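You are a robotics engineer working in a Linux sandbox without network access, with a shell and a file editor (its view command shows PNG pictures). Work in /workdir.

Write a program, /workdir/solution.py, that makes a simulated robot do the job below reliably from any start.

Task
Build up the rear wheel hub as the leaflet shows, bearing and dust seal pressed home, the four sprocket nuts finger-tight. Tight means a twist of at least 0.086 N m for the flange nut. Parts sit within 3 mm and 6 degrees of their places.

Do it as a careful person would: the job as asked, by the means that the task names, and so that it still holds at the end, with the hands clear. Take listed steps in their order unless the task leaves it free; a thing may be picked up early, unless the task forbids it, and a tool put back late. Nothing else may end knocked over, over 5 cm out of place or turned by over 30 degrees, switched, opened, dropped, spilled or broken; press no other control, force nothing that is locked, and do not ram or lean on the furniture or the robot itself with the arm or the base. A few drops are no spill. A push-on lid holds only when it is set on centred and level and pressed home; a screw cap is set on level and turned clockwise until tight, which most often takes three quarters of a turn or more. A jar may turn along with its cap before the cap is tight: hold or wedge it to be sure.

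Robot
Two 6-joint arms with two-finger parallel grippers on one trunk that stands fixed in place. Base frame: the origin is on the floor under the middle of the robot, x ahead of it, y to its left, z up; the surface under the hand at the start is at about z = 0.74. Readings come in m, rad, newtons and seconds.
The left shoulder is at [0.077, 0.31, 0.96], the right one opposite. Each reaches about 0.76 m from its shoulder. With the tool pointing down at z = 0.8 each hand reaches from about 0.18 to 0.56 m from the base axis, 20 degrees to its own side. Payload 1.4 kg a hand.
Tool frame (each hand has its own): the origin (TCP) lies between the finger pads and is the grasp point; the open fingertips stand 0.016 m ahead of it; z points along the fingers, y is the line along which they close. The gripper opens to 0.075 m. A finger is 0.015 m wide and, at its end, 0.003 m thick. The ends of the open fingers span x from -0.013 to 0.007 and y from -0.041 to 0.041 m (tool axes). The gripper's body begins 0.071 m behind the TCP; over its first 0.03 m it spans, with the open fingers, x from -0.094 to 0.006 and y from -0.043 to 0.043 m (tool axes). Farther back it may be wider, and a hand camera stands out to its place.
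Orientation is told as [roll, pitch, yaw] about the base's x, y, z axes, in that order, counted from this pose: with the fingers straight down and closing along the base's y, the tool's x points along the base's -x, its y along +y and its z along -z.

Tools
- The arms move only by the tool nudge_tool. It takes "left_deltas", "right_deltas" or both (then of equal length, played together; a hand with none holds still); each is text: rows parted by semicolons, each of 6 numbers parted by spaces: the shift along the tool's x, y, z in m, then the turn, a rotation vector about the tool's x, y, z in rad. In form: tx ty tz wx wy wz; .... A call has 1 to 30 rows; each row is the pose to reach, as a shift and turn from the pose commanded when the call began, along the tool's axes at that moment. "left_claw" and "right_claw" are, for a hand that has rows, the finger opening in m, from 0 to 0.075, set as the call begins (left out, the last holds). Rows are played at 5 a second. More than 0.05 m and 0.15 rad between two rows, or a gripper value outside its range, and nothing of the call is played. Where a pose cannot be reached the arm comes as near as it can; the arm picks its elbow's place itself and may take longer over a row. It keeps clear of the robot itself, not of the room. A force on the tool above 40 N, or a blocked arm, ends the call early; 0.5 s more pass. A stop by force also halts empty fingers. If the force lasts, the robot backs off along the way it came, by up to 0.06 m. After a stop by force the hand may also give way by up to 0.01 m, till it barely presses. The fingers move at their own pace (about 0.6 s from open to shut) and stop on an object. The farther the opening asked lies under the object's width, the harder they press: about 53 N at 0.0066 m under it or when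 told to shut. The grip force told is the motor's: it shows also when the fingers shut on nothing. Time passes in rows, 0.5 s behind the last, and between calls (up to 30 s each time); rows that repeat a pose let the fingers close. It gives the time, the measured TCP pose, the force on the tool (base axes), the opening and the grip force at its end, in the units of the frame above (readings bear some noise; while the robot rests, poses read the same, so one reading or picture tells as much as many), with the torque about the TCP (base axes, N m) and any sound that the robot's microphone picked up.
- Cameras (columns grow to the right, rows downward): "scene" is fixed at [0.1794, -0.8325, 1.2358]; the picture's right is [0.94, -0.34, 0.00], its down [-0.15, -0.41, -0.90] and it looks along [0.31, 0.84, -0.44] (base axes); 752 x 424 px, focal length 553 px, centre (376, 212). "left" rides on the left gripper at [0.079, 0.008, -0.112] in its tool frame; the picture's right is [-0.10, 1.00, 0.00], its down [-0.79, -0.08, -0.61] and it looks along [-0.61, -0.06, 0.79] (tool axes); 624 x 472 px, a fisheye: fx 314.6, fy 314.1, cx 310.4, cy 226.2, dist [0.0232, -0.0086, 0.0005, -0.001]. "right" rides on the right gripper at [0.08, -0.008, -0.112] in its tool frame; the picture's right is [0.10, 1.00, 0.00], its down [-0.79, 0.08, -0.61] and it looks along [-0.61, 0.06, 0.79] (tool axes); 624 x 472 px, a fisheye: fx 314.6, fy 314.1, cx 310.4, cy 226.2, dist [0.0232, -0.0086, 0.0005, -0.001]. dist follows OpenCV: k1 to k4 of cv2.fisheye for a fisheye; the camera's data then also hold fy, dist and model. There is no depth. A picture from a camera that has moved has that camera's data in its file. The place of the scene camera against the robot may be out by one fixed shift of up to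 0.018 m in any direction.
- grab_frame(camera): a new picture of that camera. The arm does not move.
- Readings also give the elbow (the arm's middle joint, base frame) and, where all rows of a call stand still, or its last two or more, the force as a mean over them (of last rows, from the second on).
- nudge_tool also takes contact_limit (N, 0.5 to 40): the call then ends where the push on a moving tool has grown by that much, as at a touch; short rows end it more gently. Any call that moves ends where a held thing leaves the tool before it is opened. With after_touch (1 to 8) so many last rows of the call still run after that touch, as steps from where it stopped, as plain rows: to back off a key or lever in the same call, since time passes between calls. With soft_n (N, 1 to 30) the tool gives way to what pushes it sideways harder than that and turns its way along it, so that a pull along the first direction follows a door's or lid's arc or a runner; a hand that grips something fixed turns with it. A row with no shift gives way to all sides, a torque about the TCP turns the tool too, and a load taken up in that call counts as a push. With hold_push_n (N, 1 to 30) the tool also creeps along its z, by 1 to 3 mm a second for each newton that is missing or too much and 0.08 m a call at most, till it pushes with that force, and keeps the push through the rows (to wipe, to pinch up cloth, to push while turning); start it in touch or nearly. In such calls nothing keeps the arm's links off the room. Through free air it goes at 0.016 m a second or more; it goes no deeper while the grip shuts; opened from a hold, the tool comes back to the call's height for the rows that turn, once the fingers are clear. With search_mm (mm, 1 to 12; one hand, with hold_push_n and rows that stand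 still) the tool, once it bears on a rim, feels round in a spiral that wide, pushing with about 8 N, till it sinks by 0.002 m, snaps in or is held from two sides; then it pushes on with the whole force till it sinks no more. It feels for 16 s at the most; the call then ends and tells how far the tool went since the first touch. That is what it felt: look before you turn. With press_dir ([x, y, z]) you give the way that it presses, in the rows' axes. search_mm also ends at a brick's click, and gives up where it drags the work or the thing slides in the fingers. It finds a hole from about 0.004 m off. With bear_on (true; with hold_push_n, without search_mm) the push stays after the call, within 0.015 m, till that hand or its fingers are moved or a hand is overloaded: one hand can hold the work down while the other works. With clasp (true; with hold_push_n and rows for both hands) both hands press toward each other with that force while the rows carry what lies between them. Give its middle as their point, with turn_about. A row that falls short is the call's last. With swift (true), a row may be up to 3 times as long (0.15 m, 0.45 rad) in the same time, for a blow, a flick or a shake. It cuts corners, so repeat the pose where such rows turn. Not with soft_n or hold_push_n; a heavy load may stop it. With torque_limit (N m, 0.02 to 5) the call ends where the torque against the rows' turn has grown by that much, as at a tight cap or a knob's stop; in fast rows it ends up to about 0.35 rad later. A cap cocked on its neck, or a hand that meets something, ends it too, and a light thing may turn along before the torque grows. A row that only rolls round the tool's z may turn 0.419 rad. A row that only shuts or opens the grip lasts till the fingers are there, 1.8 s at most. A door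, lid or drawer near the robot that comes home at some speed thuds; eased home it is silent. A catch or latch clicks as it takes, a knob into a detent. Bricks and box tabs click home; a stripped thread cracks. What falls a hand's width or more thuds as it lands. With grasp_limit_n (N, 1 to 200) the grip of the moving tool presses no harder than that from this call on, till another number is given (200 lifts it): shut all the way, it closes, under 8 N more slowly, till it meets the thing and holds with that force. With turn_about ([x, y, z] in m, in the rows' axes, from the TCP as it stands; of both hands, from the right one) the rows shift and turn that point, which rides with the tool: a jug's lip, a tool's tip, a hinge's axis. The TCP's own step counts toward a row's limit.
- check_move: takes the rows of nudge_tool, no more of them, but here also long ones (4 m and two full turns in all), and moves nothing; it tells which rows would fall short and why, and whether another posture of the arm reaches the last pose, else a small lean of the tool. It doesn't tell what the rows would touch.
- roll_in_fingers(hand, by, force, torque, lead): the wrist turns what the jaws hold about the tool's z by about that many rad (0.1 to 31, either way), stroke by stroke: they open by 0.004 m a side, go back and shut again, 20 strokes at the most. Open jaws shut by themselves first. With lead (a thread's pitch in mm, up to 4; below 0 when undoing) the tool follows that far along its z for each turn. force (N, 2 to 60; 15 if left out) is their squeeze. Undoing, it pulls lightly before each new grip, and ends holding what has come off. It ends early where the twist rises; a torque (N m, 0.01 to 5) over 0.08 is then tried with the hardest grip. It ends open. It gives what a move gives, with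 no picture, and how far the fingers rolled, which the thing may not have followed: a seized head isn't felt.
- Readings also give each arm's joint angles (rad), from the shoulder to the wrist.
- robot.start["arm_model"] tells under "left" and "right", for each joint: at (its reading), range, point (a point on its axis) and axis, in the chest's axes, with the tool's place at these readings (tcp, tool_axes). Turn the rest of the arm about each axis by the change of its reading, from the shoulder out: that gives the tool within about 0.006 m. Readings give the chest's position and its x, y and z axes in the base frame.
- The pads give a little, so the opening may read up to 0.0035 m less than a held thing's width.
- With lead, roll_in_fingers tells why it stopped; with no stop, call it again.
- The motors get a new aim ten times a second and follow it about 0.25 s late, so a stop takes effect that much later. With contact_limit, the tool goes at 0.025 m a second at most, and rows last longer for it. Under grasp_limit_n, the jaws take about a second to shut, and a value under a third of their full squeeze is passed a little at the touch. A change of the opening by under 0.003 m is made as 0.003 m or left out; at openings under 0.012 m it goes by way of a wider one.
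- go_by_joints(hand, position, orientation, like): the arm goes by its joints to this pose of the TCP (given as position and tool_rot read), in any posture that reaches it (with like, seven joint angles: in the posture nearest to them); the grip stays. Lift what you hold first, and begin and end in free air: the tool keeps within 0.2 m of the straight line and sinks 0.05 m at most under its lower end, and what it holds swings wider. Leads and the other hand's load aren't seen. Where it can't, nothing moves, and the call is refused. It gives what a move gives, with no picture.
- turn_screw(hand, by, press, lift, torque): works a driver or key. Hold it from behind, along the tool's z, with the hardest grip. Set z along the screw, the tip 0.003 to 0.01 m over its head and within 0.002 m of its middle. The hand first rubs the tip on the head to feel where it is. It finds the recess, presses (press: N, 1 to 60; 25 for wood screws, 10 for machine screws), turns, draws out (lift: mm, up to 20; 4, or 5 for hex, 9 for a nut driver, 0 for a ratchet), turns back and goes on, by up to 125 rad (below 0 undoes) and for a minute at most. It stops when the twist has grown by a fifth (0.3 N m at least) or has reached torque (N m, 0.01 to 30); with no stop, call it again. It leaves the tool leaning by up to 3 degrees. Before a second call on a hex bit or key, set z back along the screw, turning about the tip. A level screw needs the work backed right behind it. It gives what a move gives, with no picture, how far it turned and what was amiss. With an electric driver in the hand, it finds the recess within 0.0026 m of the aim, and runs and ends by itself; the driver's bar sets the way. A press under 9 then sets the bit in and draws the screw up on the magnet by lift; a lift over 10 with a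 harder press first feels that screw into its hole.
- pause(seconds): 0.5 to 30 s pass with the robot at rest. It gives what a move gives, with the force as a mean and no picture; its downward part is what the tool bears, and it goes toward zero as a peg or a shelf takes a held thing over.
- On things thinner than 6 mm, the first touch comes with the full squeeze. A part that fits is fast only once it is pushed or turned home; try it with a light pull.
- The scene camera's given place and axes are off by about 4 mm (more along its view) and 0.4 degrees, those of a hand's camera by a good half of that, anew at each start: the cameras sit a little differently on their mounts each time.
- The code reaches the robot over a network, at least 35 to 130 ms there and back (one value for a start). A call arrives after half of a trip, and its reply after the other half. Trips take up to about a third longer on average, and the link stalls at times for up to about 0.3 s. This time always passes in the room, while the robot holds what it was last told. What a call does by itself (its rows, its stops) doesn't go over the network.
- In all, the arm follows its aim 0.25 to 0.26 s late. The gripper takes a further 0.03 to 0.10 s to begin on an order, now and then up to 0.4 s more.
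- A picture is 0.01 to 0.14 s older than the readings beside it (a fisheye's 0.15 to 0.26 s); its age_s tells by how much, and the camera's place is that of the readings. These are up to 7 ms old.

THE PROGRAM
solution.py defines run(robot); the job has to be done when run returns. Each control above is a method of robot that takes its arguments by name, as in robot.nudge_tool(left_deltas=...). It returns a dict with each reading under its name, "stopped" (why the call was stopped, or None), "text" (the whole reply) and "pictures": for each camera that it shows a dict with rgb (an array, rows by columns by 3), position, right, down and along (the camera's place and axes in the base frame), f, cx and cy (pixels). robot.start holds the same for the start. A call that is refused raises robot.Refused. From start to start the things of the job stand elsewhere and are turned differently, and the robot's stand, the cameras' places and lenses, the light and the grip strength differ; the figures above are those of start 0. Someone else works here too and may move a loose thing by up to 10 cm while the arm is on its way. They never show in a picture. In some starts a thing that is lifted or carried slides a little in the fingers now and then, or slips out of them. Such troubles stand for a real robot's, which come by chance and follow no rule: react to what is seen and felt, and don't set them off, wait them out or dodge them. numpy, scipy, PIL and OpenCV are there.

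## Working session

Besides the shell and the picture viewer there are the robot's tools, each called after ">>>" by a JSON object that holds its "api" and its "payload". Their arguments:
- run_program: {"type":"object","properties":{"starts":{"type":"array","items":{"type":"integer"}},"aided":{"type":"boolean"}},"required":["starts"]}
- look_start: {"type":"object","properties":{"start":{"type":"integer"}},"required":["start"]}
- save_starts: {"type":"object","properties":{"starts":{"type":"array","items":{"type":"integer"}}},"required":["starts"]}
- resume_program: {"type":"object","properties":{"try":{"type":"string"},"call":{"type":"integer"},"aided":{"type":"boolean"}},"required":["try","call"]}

Start 0 reads:
time: 0.0
left_position: [0.2689, 0.4517, 1.0048]
left_tool_rot: [0.023, 0.006, 0.002]
left_force: [0.0, -0.6, -0.1]
left_wrist_torque: [0.04, 0.01, 0.04]
left_grip_width: 0.075
left_grip_force: 0.1
left_joint angles: [-0.529, 0.082, 0.0, 1.642, 1.408, 1.593, -0.527]
left_elbow: [0.0958, 0.321, 1.223]
right_position: [0.3393, -0.2023, 0.9793]
right_tool_rot: [0.007, -0.002, 0.0]
right_force: [-0.4, -0.6, 0.2]
right_wrist_torque: [0.0, -0.02, 0.02]
right_grip_width: 0.075
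right_grip_force: 0.0
right_joint angles: [0.29, 0.248, 0.0, 1.548, 1.342, 1.564, 0.291]
right_elbow: [0.1412, -0.2758, 1.2159]
chest position: [-0.0001, 0.0001, 0.96]
chest axes: [[1.0, 0.0, 0.0], [0.0, 1.0, 0.0], [0.0, 0.0, 1.0]]
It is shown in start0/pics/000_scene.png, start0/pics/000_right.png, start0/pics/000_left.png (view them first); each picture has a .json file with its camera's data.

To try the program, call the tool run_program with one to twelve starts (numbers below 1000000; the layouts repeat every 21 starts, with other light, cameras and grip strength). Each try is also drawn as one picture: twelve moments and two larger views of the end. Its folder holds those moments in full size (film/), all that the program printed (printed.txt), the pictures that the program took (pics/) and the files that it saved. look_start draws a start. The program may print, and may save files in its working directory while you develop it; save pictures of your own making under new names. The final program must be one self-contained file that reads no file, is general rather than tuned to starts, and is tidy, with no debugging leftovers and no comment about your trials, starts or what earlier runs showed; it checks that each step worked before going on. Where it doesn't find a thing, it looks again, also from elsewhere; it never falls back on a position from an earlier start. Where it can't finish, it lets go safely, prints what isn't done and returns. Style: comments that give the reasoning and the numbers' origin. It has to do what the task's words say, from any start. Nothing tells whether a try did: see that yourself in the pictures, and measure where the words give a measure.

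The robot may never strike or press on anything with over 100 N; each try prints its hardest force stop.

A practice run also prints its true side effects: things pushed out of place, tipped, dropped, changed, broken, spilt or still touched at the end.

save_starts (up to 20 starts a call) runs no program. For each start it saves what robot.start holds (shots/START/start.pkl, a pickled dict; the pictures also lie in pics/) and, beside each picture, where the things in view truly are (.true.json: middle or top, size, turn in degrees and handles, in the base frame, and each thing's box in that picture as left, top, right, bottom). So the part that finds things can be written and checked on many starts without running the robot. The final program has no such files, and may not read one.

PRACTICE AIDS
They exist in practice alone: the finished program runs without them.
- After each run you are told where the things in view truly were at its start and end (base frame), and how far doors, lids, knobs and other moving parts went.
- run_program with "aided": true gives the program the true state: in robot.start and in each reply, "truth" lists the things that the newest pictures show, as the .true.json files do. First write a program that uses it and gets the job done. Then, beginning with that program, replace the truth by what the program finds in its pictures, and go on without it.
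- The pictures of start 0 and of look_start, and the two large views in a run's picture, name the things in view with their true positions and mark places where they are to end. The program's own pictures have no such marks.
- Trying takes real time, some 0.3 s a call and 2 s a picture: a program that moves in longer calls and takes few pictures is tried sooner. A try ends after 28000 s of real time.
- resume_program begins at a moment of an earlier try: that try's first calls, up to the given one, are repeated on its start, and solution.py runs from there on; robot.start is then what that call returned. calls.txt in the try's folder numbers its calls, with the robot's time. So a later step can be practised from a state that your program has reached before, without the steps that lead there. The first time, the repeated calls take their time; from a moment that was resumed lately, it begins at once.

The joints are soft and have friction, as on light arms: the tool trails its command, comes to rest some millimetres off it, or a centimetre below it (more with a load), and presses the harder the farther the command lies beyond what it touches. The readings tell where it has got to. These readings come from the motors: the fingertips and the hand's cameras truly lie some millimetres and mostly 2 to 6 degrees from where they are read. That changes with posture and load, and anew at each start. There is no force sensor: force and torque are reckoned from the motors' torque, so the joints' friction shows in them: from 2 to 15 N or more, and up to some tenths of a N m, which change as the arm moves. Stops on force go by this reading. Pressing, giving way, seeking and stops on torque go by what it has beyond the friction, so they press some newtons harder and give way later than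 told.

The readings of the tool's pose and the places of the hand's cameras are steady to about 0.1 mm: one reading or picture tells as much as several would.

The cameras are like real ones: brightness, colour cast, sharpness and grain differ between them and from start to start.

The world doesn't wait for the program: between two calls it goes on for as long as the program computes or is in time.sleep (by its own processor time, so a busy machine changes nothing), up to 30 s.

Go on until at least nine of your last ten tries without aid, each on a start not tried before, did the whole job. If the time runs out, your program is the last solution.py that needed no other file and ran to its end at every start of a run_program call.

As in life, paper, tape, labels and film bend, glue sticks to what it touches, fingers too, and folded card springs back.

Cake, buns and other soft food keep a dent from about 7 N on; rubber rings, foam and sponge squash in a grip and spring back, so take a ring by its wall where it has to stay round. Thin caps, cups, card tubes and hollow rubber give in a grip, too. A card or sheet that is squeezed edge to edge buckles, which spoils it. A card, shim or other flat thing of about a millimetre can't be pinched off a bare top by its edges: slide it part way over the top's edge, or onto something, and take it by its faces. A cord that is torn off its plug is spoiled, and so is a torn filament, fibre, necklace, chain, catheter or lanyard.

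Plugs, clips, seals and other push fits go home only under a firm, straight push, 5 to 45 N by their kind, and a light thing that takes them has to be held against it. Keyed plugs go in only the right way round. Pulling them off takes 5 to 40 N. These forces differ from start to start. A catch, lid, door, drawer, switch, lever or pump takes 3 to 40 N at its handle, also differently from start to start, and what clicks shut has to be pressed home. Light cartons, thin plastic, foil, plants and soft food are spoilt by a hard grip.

```bash
cd /workdir; ls -laR . | head -50; cat start0/pics/*.json | head -200; nproc; free -g; python3 -c "import numpy, scipy, cv2, PIL; print(numpy.__version__, scipy.__version__, cv2.__version__, PIL.__version__)"; python3 --version; pip list 2>/dev/null
```

```text
.:
total 16
drwxr-xr-x  4 agent agent 4096 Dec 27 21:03 .
drwxr-xr-x 22 root  root  4096 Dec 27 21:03 ..
drwxr-xr-x  2 agent agent 4096 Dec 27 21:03 pics
drwxr-xr-x  3 agent agent 4096 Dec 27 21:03 start0

./pics:
total 8
drwxr-xr-x 2 agent agent 4096 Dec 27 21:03 .
drwxr-xr-x 4 agent agent 4096 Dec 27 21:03 ..

./start0:
total 12
drwxr-xr-x 3 agent agent 4096 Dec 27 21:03 .
drwxr-xr-x 4 agent agent 4096 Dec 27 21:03 ..
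drwxr-xr-x 2 agent agent 4096 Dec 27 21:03 pics

./start0/pics:
total 1292
drwxr-xr-x 2 agent agent   4096 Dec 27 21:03 .
drwxr-xr-x 3 agent agent   4096 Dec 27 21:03 ..
-rw-r--r-- 1 agent agent    273 Jan  1  1970 000_left.json
-rw-r--r-- 1 agent agent 419092 Jan  1  1970 000_left.png
-rw-r--r-- 1 agent agent    273 Jan  1  1970 000_right.json
-rw-r--r-- 1 agent agent 346731 Jan  1  1970 000_right.png
-rw-r--r-- 1 agent agent    199 Jan  1  1970 000_scene.json
-rw-r--r-- 1 agent agent 529830 Jan  1  1970 000_scene.png
{"position": [0.1896, 0.4567, 1.1176], "right": [0.0963, 0.9952, 0.021], "down": [0.7913, -0.0894, 0.6049], "along": [0.6039, -0.0415, -0.796], "f": 314.6, "cx": 310.4, "cy": 226.2, "fy": 314.1, "dist": [0.0232, -0.0086, 0.0005, -0.001], "model": "fisheye", "age_s": 0.192}{"position": [0.2596, -0.2108, 1.091], "right": [-0.0963, 0.9954, 0.0064], "down": [0.7871, 0.0721, 0.6126], "along": [0.6093, 0.064, -0.7903], "f": 314.6, "cx": 310.4, "cy": 226.2, "fy": 314.1, "dist": [0.0232, -0.0086, 0.0005, -0.001], "model": "fisheye", "age_s": 0.202}{"position": [0.1794, -0.8325, 1.2358], "right": [0.9406, -0.3396, 0.0], "down": [-0.1493, -0.4134, -0.8982], "along": [0.3051, 0.8448, -0.4395], "f": 552.7, "cx": 376.0, "cy": 212.0, "age_s": 0.042}2
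               total        used        free      shared  buff/cache   available
Mem:               3           0           3           0           0           3
Swap:              0           0           0
2.3.5 1.16.1 4.12.0 12.3.0
Python 3.13.15
```

View /workdir/start0/pics/000_scene.png

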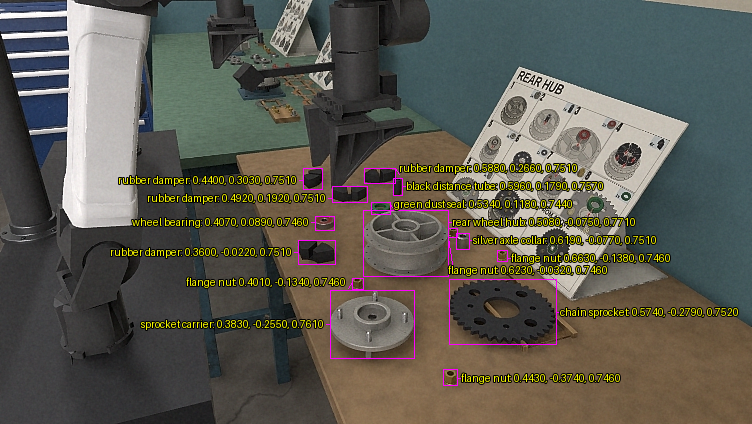

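View /workdir/start0/pics/000_right.png

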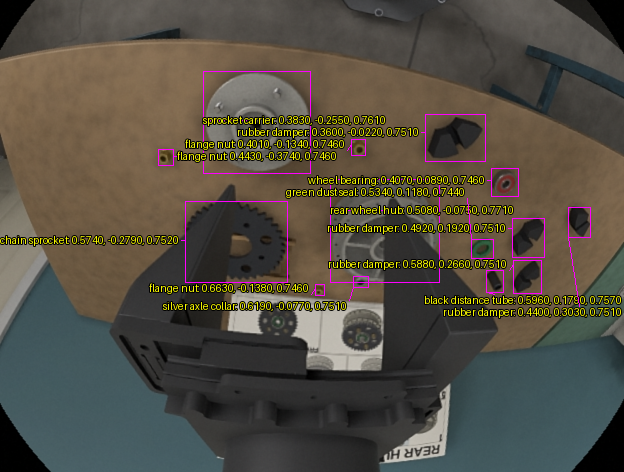

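View /workdir/start0/pics/000_left.png

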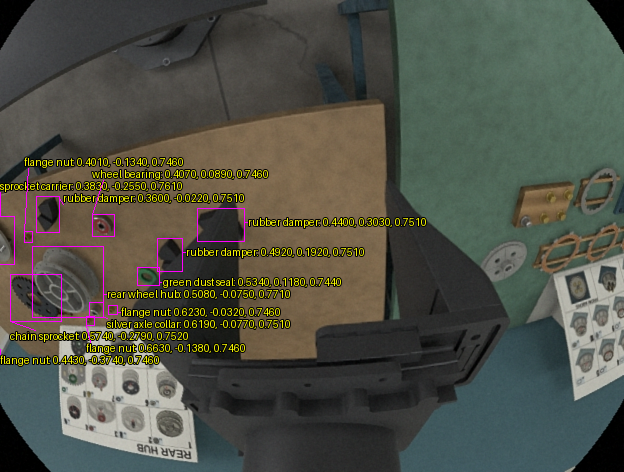

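>>> {"api": "save_starts", "payload": {"starts": [0,1,2,3,4,5,6,7,8,9,10,11,12,13,14,15,16,17,18,19]}}

```text
shots/0: start.pkl, pics/000_scene.true.json, pics/000_right.true.json, pics/000_left.true.json
shots/1: start.pkl, pics/000_scene.true.json, pics/000_right.true.json, pics/000_left.true.json
shots/2: start.pkl, pics/000_scene.true.json, pics/000_right.true.json, pics/000_left.true.json
shots/3: start.pkl, pics/000_scene.true.json, pics/000_right.true.json, pics/000_left.true.json
shots/4: start.pkl, pics/000_scene.true.json, pics/000_right.true.json, pics/000_left.true.json
shots/5: start.pkl, pics/000_scene.true.json, pics/000_right.true.json, pics/000_left.true.json
shots/6: start.pkl, pics/000_scene.true.json, pics/000_right.true.json, pics/000_left.true.json
shots/7: start.pkl, pics/000_scene.true.json, pics/000_right.true.json, pics/000_left.true.json
shots/8: start.pkl, pics/000_scene.true.json, pics/000_right.true.json, pics/000_left.true.json
shots/9: start.pkl, pics/000_scene.true.json, pics/000_right.true.json, pics/000_left.true.json
shots/10: start.pkl, pics/000_scene.true.json, pics/000_right.true.json, pics/000_left.true.json
shots/11: start.pkl, pics/000_scene.true.json, pics/000_right.true.json, pics/000_left.true.json
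shots/12: start.pkl, pics/000_scene.true.json, pics/000_right.true.json, pics/000_left.true.json
shots/13: start.pkl, pics/000_scene.true.json, pics/000_right.true.json, pics/000_left.true.json
shots/14: start.pkl, pics/000_scene.true.json, pics/000_right.true.json, pics/000_left.true.json
shots/15: start.pkl, pics/000_scene.true.json, pics/000_right.true.json, pics/000_left.true.json
shots/16: start.pkl, pics/000_scene.true.json, pics/000_right.true.json, pics/000_left.true.json
shots/17: start.pkl, pics/000_scene.true.json, pics/000_right.true.json, pics/000_left.true.json
shots/18: start.pkl, pics/000_scene.true.json, pics/000_right.true.json, pics/000_left.true.json
shots/19: start.pkl, pics/000_scene.true.json, pics/000_right.true.json, pics/000_left.true.json
```

>>> {"api": "look_start", "payload": {"start": 1}}

```text
time: 0.0
left_position: [0.2853, 0.4267, 0.9766]
left_tool_rot: [0.016, 0.005, 0.0]
left_force: [0.4, -0.6, 0.2]
left_wrist_torque: [0.02, 0.04, -0.02]
left_grip_width: 0.0751
left_grip_force: 0.2
left_joint angles: [-0.429, 0.096, 0.0, 1.74, 1.304, 1.587, -0.431]
left_elbow: [0.1011, 0.3191, 1.223]
right_position: [0.2957, -0.1572, 0.9795]
right_tool_rot: [0.01, -0.007, -0.002]
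right_force: [0.0, -0.9, 0.8]
right_wrist_torque: [-0.01, 0.0, -0.02]
right_grip_width: 0.0751
right_grip_force: 0.0
right_joint angles: [0.468, 0.148, 0.0, 1.665, 1.316, 1.566, 0.469]
right_elbow: [0.1129, -0.2729, 1.221]
chest position: [0.0, -0.0, 0.9601]
chest axes: [[1.0, 0.0004, 0.0], [-0.0004, 1.0, 0.0], [0.0, 0.0, 1.0]]
pictures: runs/002_start1/pics/000_scene.png, runs/002_start1/pics/000_right.png, runs/002_start1/pics/000_left.png
```

```bash
cd /workdir; ls -R shots/0 runs; cat shots/0/pics/000_scene.true.json; python3 -c "
import pickle
s=pickle.load(open('shots/0/start.pkl','rb'))
for k,v in s.items():
    if k=='pictures':
        for c,p in v.items(): print(c,{a:(b if a!='rgb' else b.shape) for a,b in p.items()})
    else: print(k,repr(v))
"
```

```text
runs:
002_start1

runs/002_start1:
pics

runs/002_start1/pics:
000_left.json
000_left.png
000_right.json
000_right.png
000_scene.json
000_scene.png

shots/0:
pics
start.pkl

shots/0/pics:
000_left.json
000_left.png
000_left.true.json
000_right.json
000_right.png
000_right.true.json
000_scene.json
000_scene.png
000_scene.true.json
{"time_s": 0.0, "things": [{"name": "rear wheel hub", "centre": [0.508, -0.075, 0.771], "size": [0.144, 0.144, 0.062], "yaw": -90.0, "tilt": 0, "foot_top_z": [0.74, 0.802], "box": [363, 210, 448, 276]}, {"name": "black distance tube", "centre": [0.596, 0.179, 0.757], "size": [0.019, 0.018, 0.034], "yaw": 103.0, "tilt": 0, "foot_top_z": [0.74, 0.774], "box": [393, 178, 402, 195]}, {"name": "rubber damper", "centre": [0.36, -0.022, 0.751], "size": [0.035, 0.074, 0.022], "yaw": 45.0, "tilt": 0, "foot_top_z": [0.74, 0.762], "box": [298, 240, 335, 264]}, {"name": "rubber damper", "centre": [0.44, 0.303, 0.751], "size": [0.035, 0.074, 0.022], "yaw": -37.0, "tilt": 0, "foot_top_z": [0.74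, 0.762], "box": [303, 168, 322, 189]}, {"name": "rubber damper", "centre": [0.588, 0.266, 0.751], "size": [0.035, 0.074, 0.022], "yaw": -96.0, "tilt": 0, "foot_top_z": [0.74, 0.762], "box": [364, 168, 395, 183]}, {"name": "rubber damper", "centre": [0.492, 0.192, 0.751], "size": [0.035, 0.074, 0.022], "yaw": 77.0, "tilt": 0, "foot_top_z": [0.74, 0.762], "box": [332, 186, 367, 202]}, {"name": "sprocket carrier", "centre": [0.383, -0.255, 0.761], "size": [0.116, 0.116, 0.041], "yaw": -160.0, "tilt": 0, "foot_top_z": [0.74, 0.781], "box": [330, 290, 414, 358]}, {"name": "chain sprocket", "centre": [0.574, -0.279, 0.752], "size": [0.148, 0.148, 0.006], "yaw": -68.0, "tilt": 0, "foot_top_z": [0.749, 0.755], "box": [449, 279, 556, 344]}, {"name": "silver axle collar", "centre": [0.619, -0.077, 0.751], "size": [0.023, 0.023, 0.022], "yaw": 1.0, "tilt": 0, "foot_top_z": [0.74, 0.762], "box": [456, 233, 469, 249]}, {"name": "wheel bearing", "centre": [0.407, 0.089, 0.746], "size": [0.037, 0.037, 0.012], "yaw": 108.0, "tilt": 0, "foot_top_z": [0.74, 0.752], "box": [315, 216, 334, 230]}, {"name": "green dust seal", "centre": [0.534, 0.118, 0.744], "size": [0.039, 0.039, 0.008], "yaw": -27.0, "tilt": 0, "foot_top_z": [0.74, 0.748], "box": [371, 202, 390, 214]}, {"name": "flange nut", "centre": [0.623, -0.032, 0.746], "size": [0.017, 0.017, 0.012], "yaw": 98.0, "tilt": 0, "foot_top_z": [0.74, 0.752], "box": [448, 228, 457, 237]}, {"name": "flange nut", "centre": [0.401, -0.134, 0.746], "size": [0.017, 0.017, 0.012], "yaw": 1.0, "tilt": 0, "foot_top_z": [0.74, 0.752], "box": [352, 278, 363, 289]}, {"name": "flange nut", "centre": [0.663, -0.138, 0.746], "size": [0.017, 0.017, 0.012], "yaw": 136.0, "tilt": 0, "foot_top_z": [0.74, 0.752], "box": [497, 250, 507, 261]}, {"name": "flange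 nut", "centre": [0.443, -0.374, 0.746], "size": [0.017, 0.017, 0.012], "yaw": -75.0, "tilt": 0, "foot_top_z": [0.74, 0.752], "box": [443, 369, 457, 385]}]}stopped None
text 'time: 0.0\nleft_position: [0.2689, 0.4517, 1.0048]\nleft_tool_rot: [0.023, 0.006, 0.002]\nleft_force: [0.0, -0.6, -0.1]\nleft_wrist_torque: [0.04, 0.01, 0.04]\nleft_grip_width: 0.075\nleft_grip_force: 0.1\nleft_joint angles: [-0.529, 0.082, 0.0, 1.642, 1.408, 1.593, -0.527]\nleft_elbow: [0.0958, 0.321, 1.223]\nright_position: [0.3393, -0.2023, 0.9793]\nright_tool_rot: [0.007, -0.002, 0.0]\nright_force: [-0.4, -0.6, 0.2]\nright_wrist_torque: [0.0, -0.02, 0.02]\nright_grip_width: 0.075\nright_grip_force: 0.0\nright_joint angles: [0.29, 0.248, 0.0, 1.548, 1.342, 1.564, 0.291]\nright_elbow: [0.1412, -0.2758, 1.2159]\nchest position: [-0.0001, 0.0001, 0.96]\nchest axes: [[1.0, 0.0, 0.0], [0.0, 1.0, 0.0], [0.0, 0.0, 1.0]]'
time 0.0
left_position [0.2689, 0.4517, 1.0048]
left_tool_rot [0.023, 0.006, 0.002]
left_force [0.0, -0.6, -0.1]
left_wrist_torque [0.04, 0.01, 0.04]
left_grip_width 0.075
left_grip_force 0.1
left_joint angles [-0.529, 0.082, 0.0, 1.642, 1.408, 1.593, -0.527]
left_elbow [0.0958, 0.321, 1.223]
right_position [0.3393, -0.2023, 0.9793]
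right_tool_rot [0.007, -0.002, 0.0]
right_force [-0.4, -0.6, 0.2]
right_wrist_torque [0.0, -0.02, 0.02]
right_grip_width 0.075
right_grip_force 0.0
right_joint angles [0.29, 0.248, 0.0, 1.548, 1.342, 1.564, 0.291]
right_elbow [0.1412, -0.2758, 1.2159]
chest position [-0.0001, 0.0001, 0.96]
chest axes [[1.0, 0.0, 0.0], [0.0, 1.0, 0.0], [0.0, 0.0, 1.0]]
scene {'position': array([ 0.1794, -0.8325,  1.2358]), 'right': array([ 0.9406, -0.3396,  0.    ]), 'down': array([-0.1493, -0.4134, -0.8982]), 'along': array([ 0.3051,  0.8448, -0.4395]), 'f': 552.7, 'cx': 376.0, 'cy': 212.0, 'age_s': 0.042, 'rgb': (424, 752, 3)}
right {'position': array([ 0.2596, -0.2108,  1.091 ]), 'right': array([-0.0963,  0.9954,  0.0064]), 'down': array([0.7871, 0.0721, 0.6126]), 'along': array([ 0.6093,  0.064 , -0.7903]), 'f': 314.6, 'cx': 310.4, 'cy': 226.2, 'fy': 314.1, 'dist': array([ 0.0232, -0.0086,  0.0005, -0.001 ]), 'model': 'fisheye', 'age_s': 0.202, 'rgb': (472, 624, 3)}
left {'position': array([0.1896, 0.4567, 1.1176]), 'right': array([0.0963, 0.9952, 0.021 ]), 'down': array([ 0.7913, -0.0894,  0.6049]), 'along': array([ 0.6039, -0.0415, -0.796 ]), 'f': 314.6, 'cx': 310.4, 'cy': 226.2, 'fy': 314.1, 'dist': array([ 0.0232, -0.0086,  0.0005, -0.001 ]), 'model': 'fisheye', 'age_s': 0.192, 'rgb': (472, 624, 3)}
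arm_model {'left': {'at': [-0.52814, 0.08221, 0.0, 1.64323, 1.409, 1.59279, -0.52639], 'range': [[-2.58309, 3.01942], [-1.53589, 2.05949], [0.0, 0.0], [0.03491, 3.05433], [-1.53589, 1.53589], [0.03491, 3.10669], [-2.05949, 2.05949]], 'point': [[0.06, 0.3, -0.0409], [0.0773, 0.3101, 0.0], [0.0773, 0.3101, 0.0], [0.096, 0.321, 0.2631], [0.3131, 0.4476, 0.2847], [0.3477, 0.4678, 0.211], [0.3134, 0.4487, 0.1754]], 'axis': [[0.0, 0.0, -1.0], [-0.5039, 0.8638, 0.0], [0.0, 0.0, 0.0], [-0.5039, 0.8638, 0.0], [-0.5039, 0.8638, 0.0], [0.8637, 0.5039, 0.0072], [0.0048, -0.0226, 0.9997]], 'slides': [False, False, False, False, False, False, False], 'tcp': [0.2687, 0.4516, 0.0446], 'tool_axes': [[-1.0, -0.0019, 0.0048], [-0.0018, 0.9997, 0.0226], [-0.0048, 0.0226, -0.9997]]}, 'right': {'at': [0.29007, 0.24731, 0.0, 1.54863, 1.34181, 1.56416, 0.2906], 'range': [[-2.58309, 3.01942], [-1.53589, 2.05949], [0.0, 0.0], [0.03491, 3.05433], [-1.53589, 1.53589], [0.03491, 3.10669], [-2.05949, 2.05949]], 'point': [[0.06, -0.3, -0.0409], [0.0792, -0.2943, 0.0], [0.0792, -0.2943, 0.0], [0.1411, -0.2758, 0.256], [0.3828, -0.2036, 0.2597], [0.4209, -0.1923, 0.1859], [0.3831, -0.2033, 0.1504]], 'axis': [[0.0, 0.0, 1.0], [-0.2861, 0.9582, 0.0], [0.0, 0.0, 0.0], [-0.2861, 0.9582, 0.0], [-0.2861, 0.9582, 0.0], [-0.9582, -0.2861, -0.0038], [0.0018, 0.0074, -1.0]], 'slides': [False, False, False, False, False, False, False], 'tcp': [0.3393, -0.2023, 0.0194], 'tool_axes': [[-1.0, 0.0005, -0.0018], [0.0005, 1.0, 0.0074], [0.0018, 0.0074, -1.0]]}}
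```

View /workdir/runs/002_start1/pics/000_scene.png

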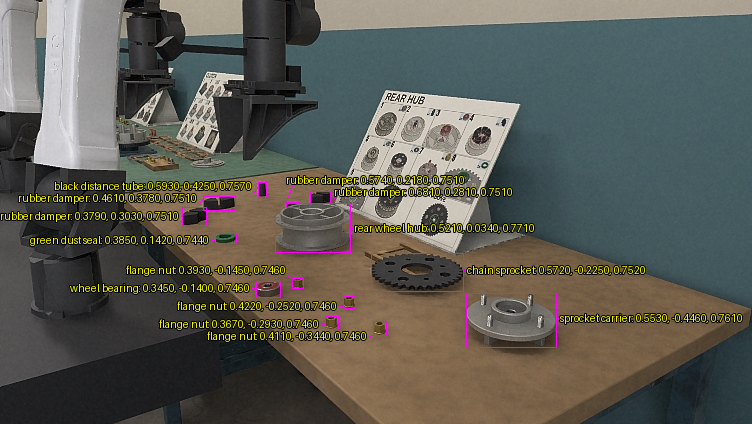

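```bash
cd /workdir; mkdir -p v; python3 -c "
import cv2, numpy as np, json
ims=[cv2.imread(f'shots/{i}/pics/000_scene.png') for i in range(20)]
for k in range(0,20,6):
    g=ims[k:k+6]
    while len(g)<6: g.append(np.zeros_like(ims[0]))
    cv2.imwrite(f'v/sc{k}.png',np.vstack([np.hstack(g[j:j+2]) for j in (0,2,4)]))
im=ims[0]
cv2.imwrite('v/leaf0.png',cv2.resize(im[50:310,440:700],None,fx=4,fy=4,interpolation=cv2.INTER_CUBIC))
for i in range(20):
    t=json.load(open(f'shots/{i}/pics/000_scene.true.json'))['things']
    print(i,len(t),' | '.join(f\"{x['name'].split()[-1]} {x['centre'][0]:.2f},{x['centre'][1]:.2f},{x['foot_top_z'][0]:.3f}\" for x in t))
"
```

```text
0 15 hub 0.51,-0.07,0.740 | tube 0.60,0.18,0.740 | damper 0.36,-0.02,0.740 | damper 0.44,0.30,0.740 | damper 0.59,0.27,0.740 | damper 0.49,0.19,0.740 | carrier 0.38,-0.26,0.740 | sprocket 0.57,-0.28,0.749 | collar 0.62,-0.08,0.740 | bearing 0.41,0.09,0.740 | seal 0.53,0.12,0.740 | nut 0.62,-0.03,0.740 | nut 0.40,-0.13,0.740 | nut 0.66,-0.14,0.740 | nut 0.44,-0.37,0.740
1 14 hub 0.52,0.03,0.740 | tube 0.59,0.42,0.740 | damper 0.68,0.28,0.740 | damper 0.46,0.38,0.740 | damper 0.57,0.22,0.740 | damper 0.38,0.30,0.740 | carrier 0.55,-0.45,0.740 | sprocket 0.57,-0.23,0.749 | bearing 0.34,-0.14,0.740 | seal 0.39,0.14,0.740 | nut 0.42,-0.25,0.740 | nut 0.41,-0.34,0.740 | nut 0.39,-0.14,0.740 | nut 0.37,-0.29,0.740
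2 15 hub 0.55,-0.04,0.740 | tube 0.42,-0.12,0.740 | damper 0.54,0.14,0.740 | damper 0.41,0.24,0.740 | damper 0.71,0.14,0.740 | damper 0.61,0.24,0.740 | carrier 0.48,-0.26,0.740 | sprocket 0.65,-0.28,0.749 | collar 0.62,0.11,0.740 | bearing 0.43,0.12,0.740 | seal 0.40,-0.04,0.740 | nut 0.70,-0.48,0.740 | nut 0.51,-0.43,0.740 | nut 0.49,-0.53,0.740 | nut 0.39,-0.18,0.740
3 14 hub 0.65,0.05,0.740 | tube 0.51,0.26,0.740 | damper 0.69,0.42,0.740 | damper 0.51,0.17,0.740 | damper 0.61,0.23,0.740 | damper 0.56,0.37,0.740 | carrier 0.47,-0.15,0.740 | sprocket 0.66,-0.24,0.739 | collar 0.74,0.25,0.740 | bearing 0.47,0.08,0.740 | seal 0.44,0.20,0.740 | nut 0.53,-0.25,0.740 | nut 0.46,0.02,0.740 | nut 0.54,-0.35,0.740
4 15 hub 0.50,-0.13,0.740 | tube 0.56,-0.01,0.740 | damper 0.68,0.05,0.740 | damper 0.45,0.23,0.740 | damper 0.67,-0.11,0.740 | damper 0.58,0.21,0.740 | carrier 0.44,-0.31,0.740 | sprocket 0.65,-0.33,0.749 | collar 0.69,-0.03,0.740 | bearing 0.53,0.29,0.740 | seal 0.45,0.09,0.740 | nut 0.37,-0.08,0.740 | nut 0.51,-0.45,0.740 | nut 0.49,-0.53,0.740 | nut 0.50,-0.57,0.740
5 15 hub 0.56,0.04,0.740 | tube 0.47,0.21,0.740 | damper 0.62,0.20,0.740 | damper 0.41,0.16,0.740 | damper 0.70,0.10,0.740 | damper 0.60,0.43,0.740 | carrier 0.48,-0.16,0.740 | sprocket 0.66,-0.18,0.749 | collar 0.74,0.33,0.740 | bearing 0.43,-0.05,0.740 | seal 0.40,0.06,0.740 | nut 0.38,-0.26,0.740 | nut 0.50,-0.34,0.740 | nut 0.46,-0.25,0.740 | nut 0.42,-0.27,0.740
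6 15 hub 0.58,-0.11,0.740 | tube 0.37,-0.11,0.740 | damper 0.45,-0.01,0.740 | damper 0.43,0.19,0.740 | damper 0.56,0.26,0.740 | damper 0.67,0.10,0.740 | carrier 0.41,-0.29,0.740 | sprocket 0.65,-0.33,0.749 | collar 0.58,0.10,0.740 | bearing 0.40,-0.17,0.740 | seal 0.55,-0.31,0.740 | nut 0.48,-0.43,0.740 | nut 0.40,-0.56,0.740 | nut 0.66,-0.47,0.740 | nut 0.43,-0.39,0.740
7 15 hub 0.46,0.00,0.740 | tube 0.65,0.21,0.740 | damper 0.43,0.17,0.740 | damper 0.52,0.17,0.740 | damper 0.41,0.34,0.740 | damper 0.53,0.29,0.740 | carrier 0.42,-0.19,0.740 | sprocket 0.60,-0.23,0.749 | collar 0.34,0.25,0.740 | bearing 0.34,0.17,0.740 | seal 0.64,-0.01,0.740 | nut 0.31,-0.20,0.740 | nut 0.49,-0.39,0.740 | nut 0.67,-0.37,0.740 | nut 0.49,-0.34,0.740
8 15 hub 0.41,0.05,0.740 | tube 0.42,0.19,0.740 | damper 0.60,0.01,0.740 | damper 0.52,0.30,0.740 | damper 0.40,0.26,0.740 | damper 0.43,0.40,0.740 | carrier 0.41,-0.15,0.740 | sprocket 0.61,-0.18,0.749 | collar 0.61,0.22,0.740 | bearing 0.34,0.36,0.740 | seal 0.56,0.12,0.740 | nut 0.58,-0.31,0.740 | nut 0.34,-0.38,0.740 | nut 0.53,0.03,0.740 | nut 0.52,-0.32,0.740
9 15 hub 0.49,0.04,0.740 | tube 0.50,0.33,0.740 | damper 0.41,0.34,0.740 | damper 0.51,0.26,0.740 | damper 0.30,0.10,0.740 | damper 0.59,0.34,0.740 | carrier 0.37,-0.23,0.740 | sprocket 0.58,-0.16,0.749 | collar 0.59,0.16,0.740 | bearing 0.42,0.22,0.740 | seal 0.63,0.04,0.740 | nut 0.35,-0.02,0.740 | nut 0.49,-0.35,0.740 | nut 0.39,-0.34,0.740 | nut 0.41,-0.12,0.740
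10 15 hub 0.54,-0.06,0.740 | tube 0.43,0.11,0.740 | damper 0.55,0.21,0.740 | damper 0.36,0.32,0.740 | damper 0.50,0.11,0.740 | damper 0.65,0.27,0.740 | carrier 0.40,-0.26,0.740 | sprocket 0.60,-0.27,0.749 | collar 0.38,0.14,0.740 | bearing 0.37,-0.13,0.740 | seal 0.52,0.33,0.740 | nut 0.45,-0.47,0.740 | nut 0.49,-0.41,0.740 | nut 0.36,0.01,0.740 | nut 0.57,-0.47,0.740
11 15 hub 0.51,-0.08,0.740 | tube 0.40,-0.16,0.740 | damper 0.52,0.06,0.740 | damper 0.41,0.14,0.740 | damper 0.34,-0.02,0.740 | damper 0.65,0.27,0.740 | carrier 0.38,-0.26,0.740 | sprocket 0.60,-0.28,0.749 | collar 0.42,0.04,0.740 | bearing 0.49,0.14,0.740 | seal 0.59,0.19,0.740 | nut 0.36,-0.39,0.740 | nut 0.41,-0.09,0.740 | nut 0.45,-0.45,0.740 | nut 0.57,-0.56,0.740
12 15 hub 0.52,-0.14,0.740 | tube 0.49,0.17,0.740 | damper 0.50,0.05,0.740 | damper 0.34,0.07,0.740 | damper 0.36,-0.05,0.740 | damper 0.60,0.21,0.740 | carrier 0.44,-0.29,0.740 | sprocket 0.61,-0.33,0.749 | collar 0.44,0.09,0.740 | bearing 0.59,-0.00,0.740 | seal 0.49,0.29,0.740 | nut 0.40,-0.15,0.740 | nut 0.48,-0.41,0.740 | nut 0.42,-0.40,0.740 | nut 0.36,-0.43,0.740
13 15 hub 0.67,0.03,0.740 | tube 0.45,0.06,0.740 | damper 0.54,0.19,0.740 | damper 0.48,0.27,0.740 | damper 0.69,0.19,0.740 | damper 0.76,0.32,0.740 | carrier 0.53,-0.17,0.740 | sprocket 0.70,-0.17,0.749 | collar 0.61,0.32,0.740 | bearing 0.45,0.12,0.740 | seal 0.50,0.01,0.740 | nut 0.46,-0.07,0.740 | nut 0.46,-0.31,0.740 | nut 0.50,-0.08,0.740 | nut 0.53,-0.32,0.740
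14 15 hub 0.44,-0.02,0.740 | tube 0.66,-0.04,0.740 | damper 0.59,-0.01,0.740 | damper 0.36,0.12,0.740 | damper 0.66,0.22,0.740 | damper 0.38,0.25,0.740 | carrier 0.38,-0.30,0.740 | sprocket 0.60,-0.28,0.749 | collar 0.54,0.22,0.740 | bearing 0.60,0.10,0.740 | seal 0.53,0.10,0.740 | nut 0.41,-0.49,0.740 | nut 0.56,-0.42,0.740 | nut 0.47,-0.31,0.740 | nut 0.46,-0.41,0.740
15 15 hub 0.47,-0.03,0.740 | tube 0.50,0.08,0.740 | damper 0.34,0.18,0.740 | damper 0.41,0.39,0.740 | damper 0.47,0.15,0.740 | damper 0.63,0.33,0.740 | carrier 0.37,-0.22,0.740 | sprocket 0.55,-0.23,0.749 | collar 0.38,0.10,0.740 | bearing 0.53,0.23,0.740 | seal 0.40,0.28,0.740 | nut 0.41,-0.38,0.740 | nut 0.34,-0.36,0.740 | nut 0.28,-0.19,0.740 | nut 0.38,-0.30,0.740
16 15 hub 0.42,0.01,0.740 | tube 0.33,0.17,0.740 | damper 0.46,0.20,0.740 | damper 0.70,0.25,0.740 | damper 0.59,-0.02,0.740 | damper 0.57,0.34,0.740 | carrier 0.43,-0.24,0.740 | sprocket 0.60,-0.28,0.749 | collar 0.56,0.23,0.740 | bearing 0.60,-0.13,0.740 | seal 0.57,0.08,0.740 | nut 0.33,-0.29,0.740 | nut 0.41,-0.12,0.740 | nut 0.50,-0.10,0.740 | nut 0.47,-0.42,0.740
17 15 hub 0.53,-0.03,0.740 | tube 0.35,0.04,0.740 | damper 0.40,0.33,0.740 | damper 0.49,0.42,0.740 | damper 0.56,0.13,0.740 | damper 0.46,0.17,0.740 | carrier 0.39,-0.20,0.740 | sprocket 0.60,-0.23,0.749 | collar 0.34,0.10,0.740 | bearing 0.62,0.35,0.740 | seal 0.51,0.28,0.740 | nut 0.63,-0.39,0.740 | nut 0.37,-0.07,0.740 | nut 0.44,-0.35,0.740 | nut 0.41,-0.42,0.740
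18 15 hub 0.57,-0.02,0.740 | tube 0.54,0.26,0.740 | damper 0.40,-0.13,0.740 | damper 0.37,0.05,0.740 | damper 0.51,0.35,0.740 | damper 0.48,0.17,0.740 | carrier 0.40,-0.27,0.740 | sprocket 0.60,-0.28,0.749 | collar 0.36,0.23,0.740 | bearing 0.43,-0.02,0.740 | seal 0.61,0.16,0.740 | nut 0.38,-0.40,0.740 | nut 0.45,-0.44,0.740 | nut 0.62,-0.49,0.740 | nut 0.52,-0.50,0.740
19 15 hub 0.41,-0.01,0.740 | tube 0.48,0.24,0.740 | damper 0.40,0.28,0.740 | damper 0.74,0.26,0.740 | damper 0.54,0.12,0.740 | damper 0.54,-0.01,0.740 | carrier 0.42,-0.23,0.740 | sprocket 0.60,-0.23,0.749 | collar 0.61,0.15,0.740 | bearing 0.43,0.13,0.740 | seal 0.65,-0.02,0.740 | nut 0.41,-0.36,0.740 | nut 0.47,-0.44,0.740 | nut 0.59,-0.39,0.740 | nut 0.41,-0.43,0.740
```

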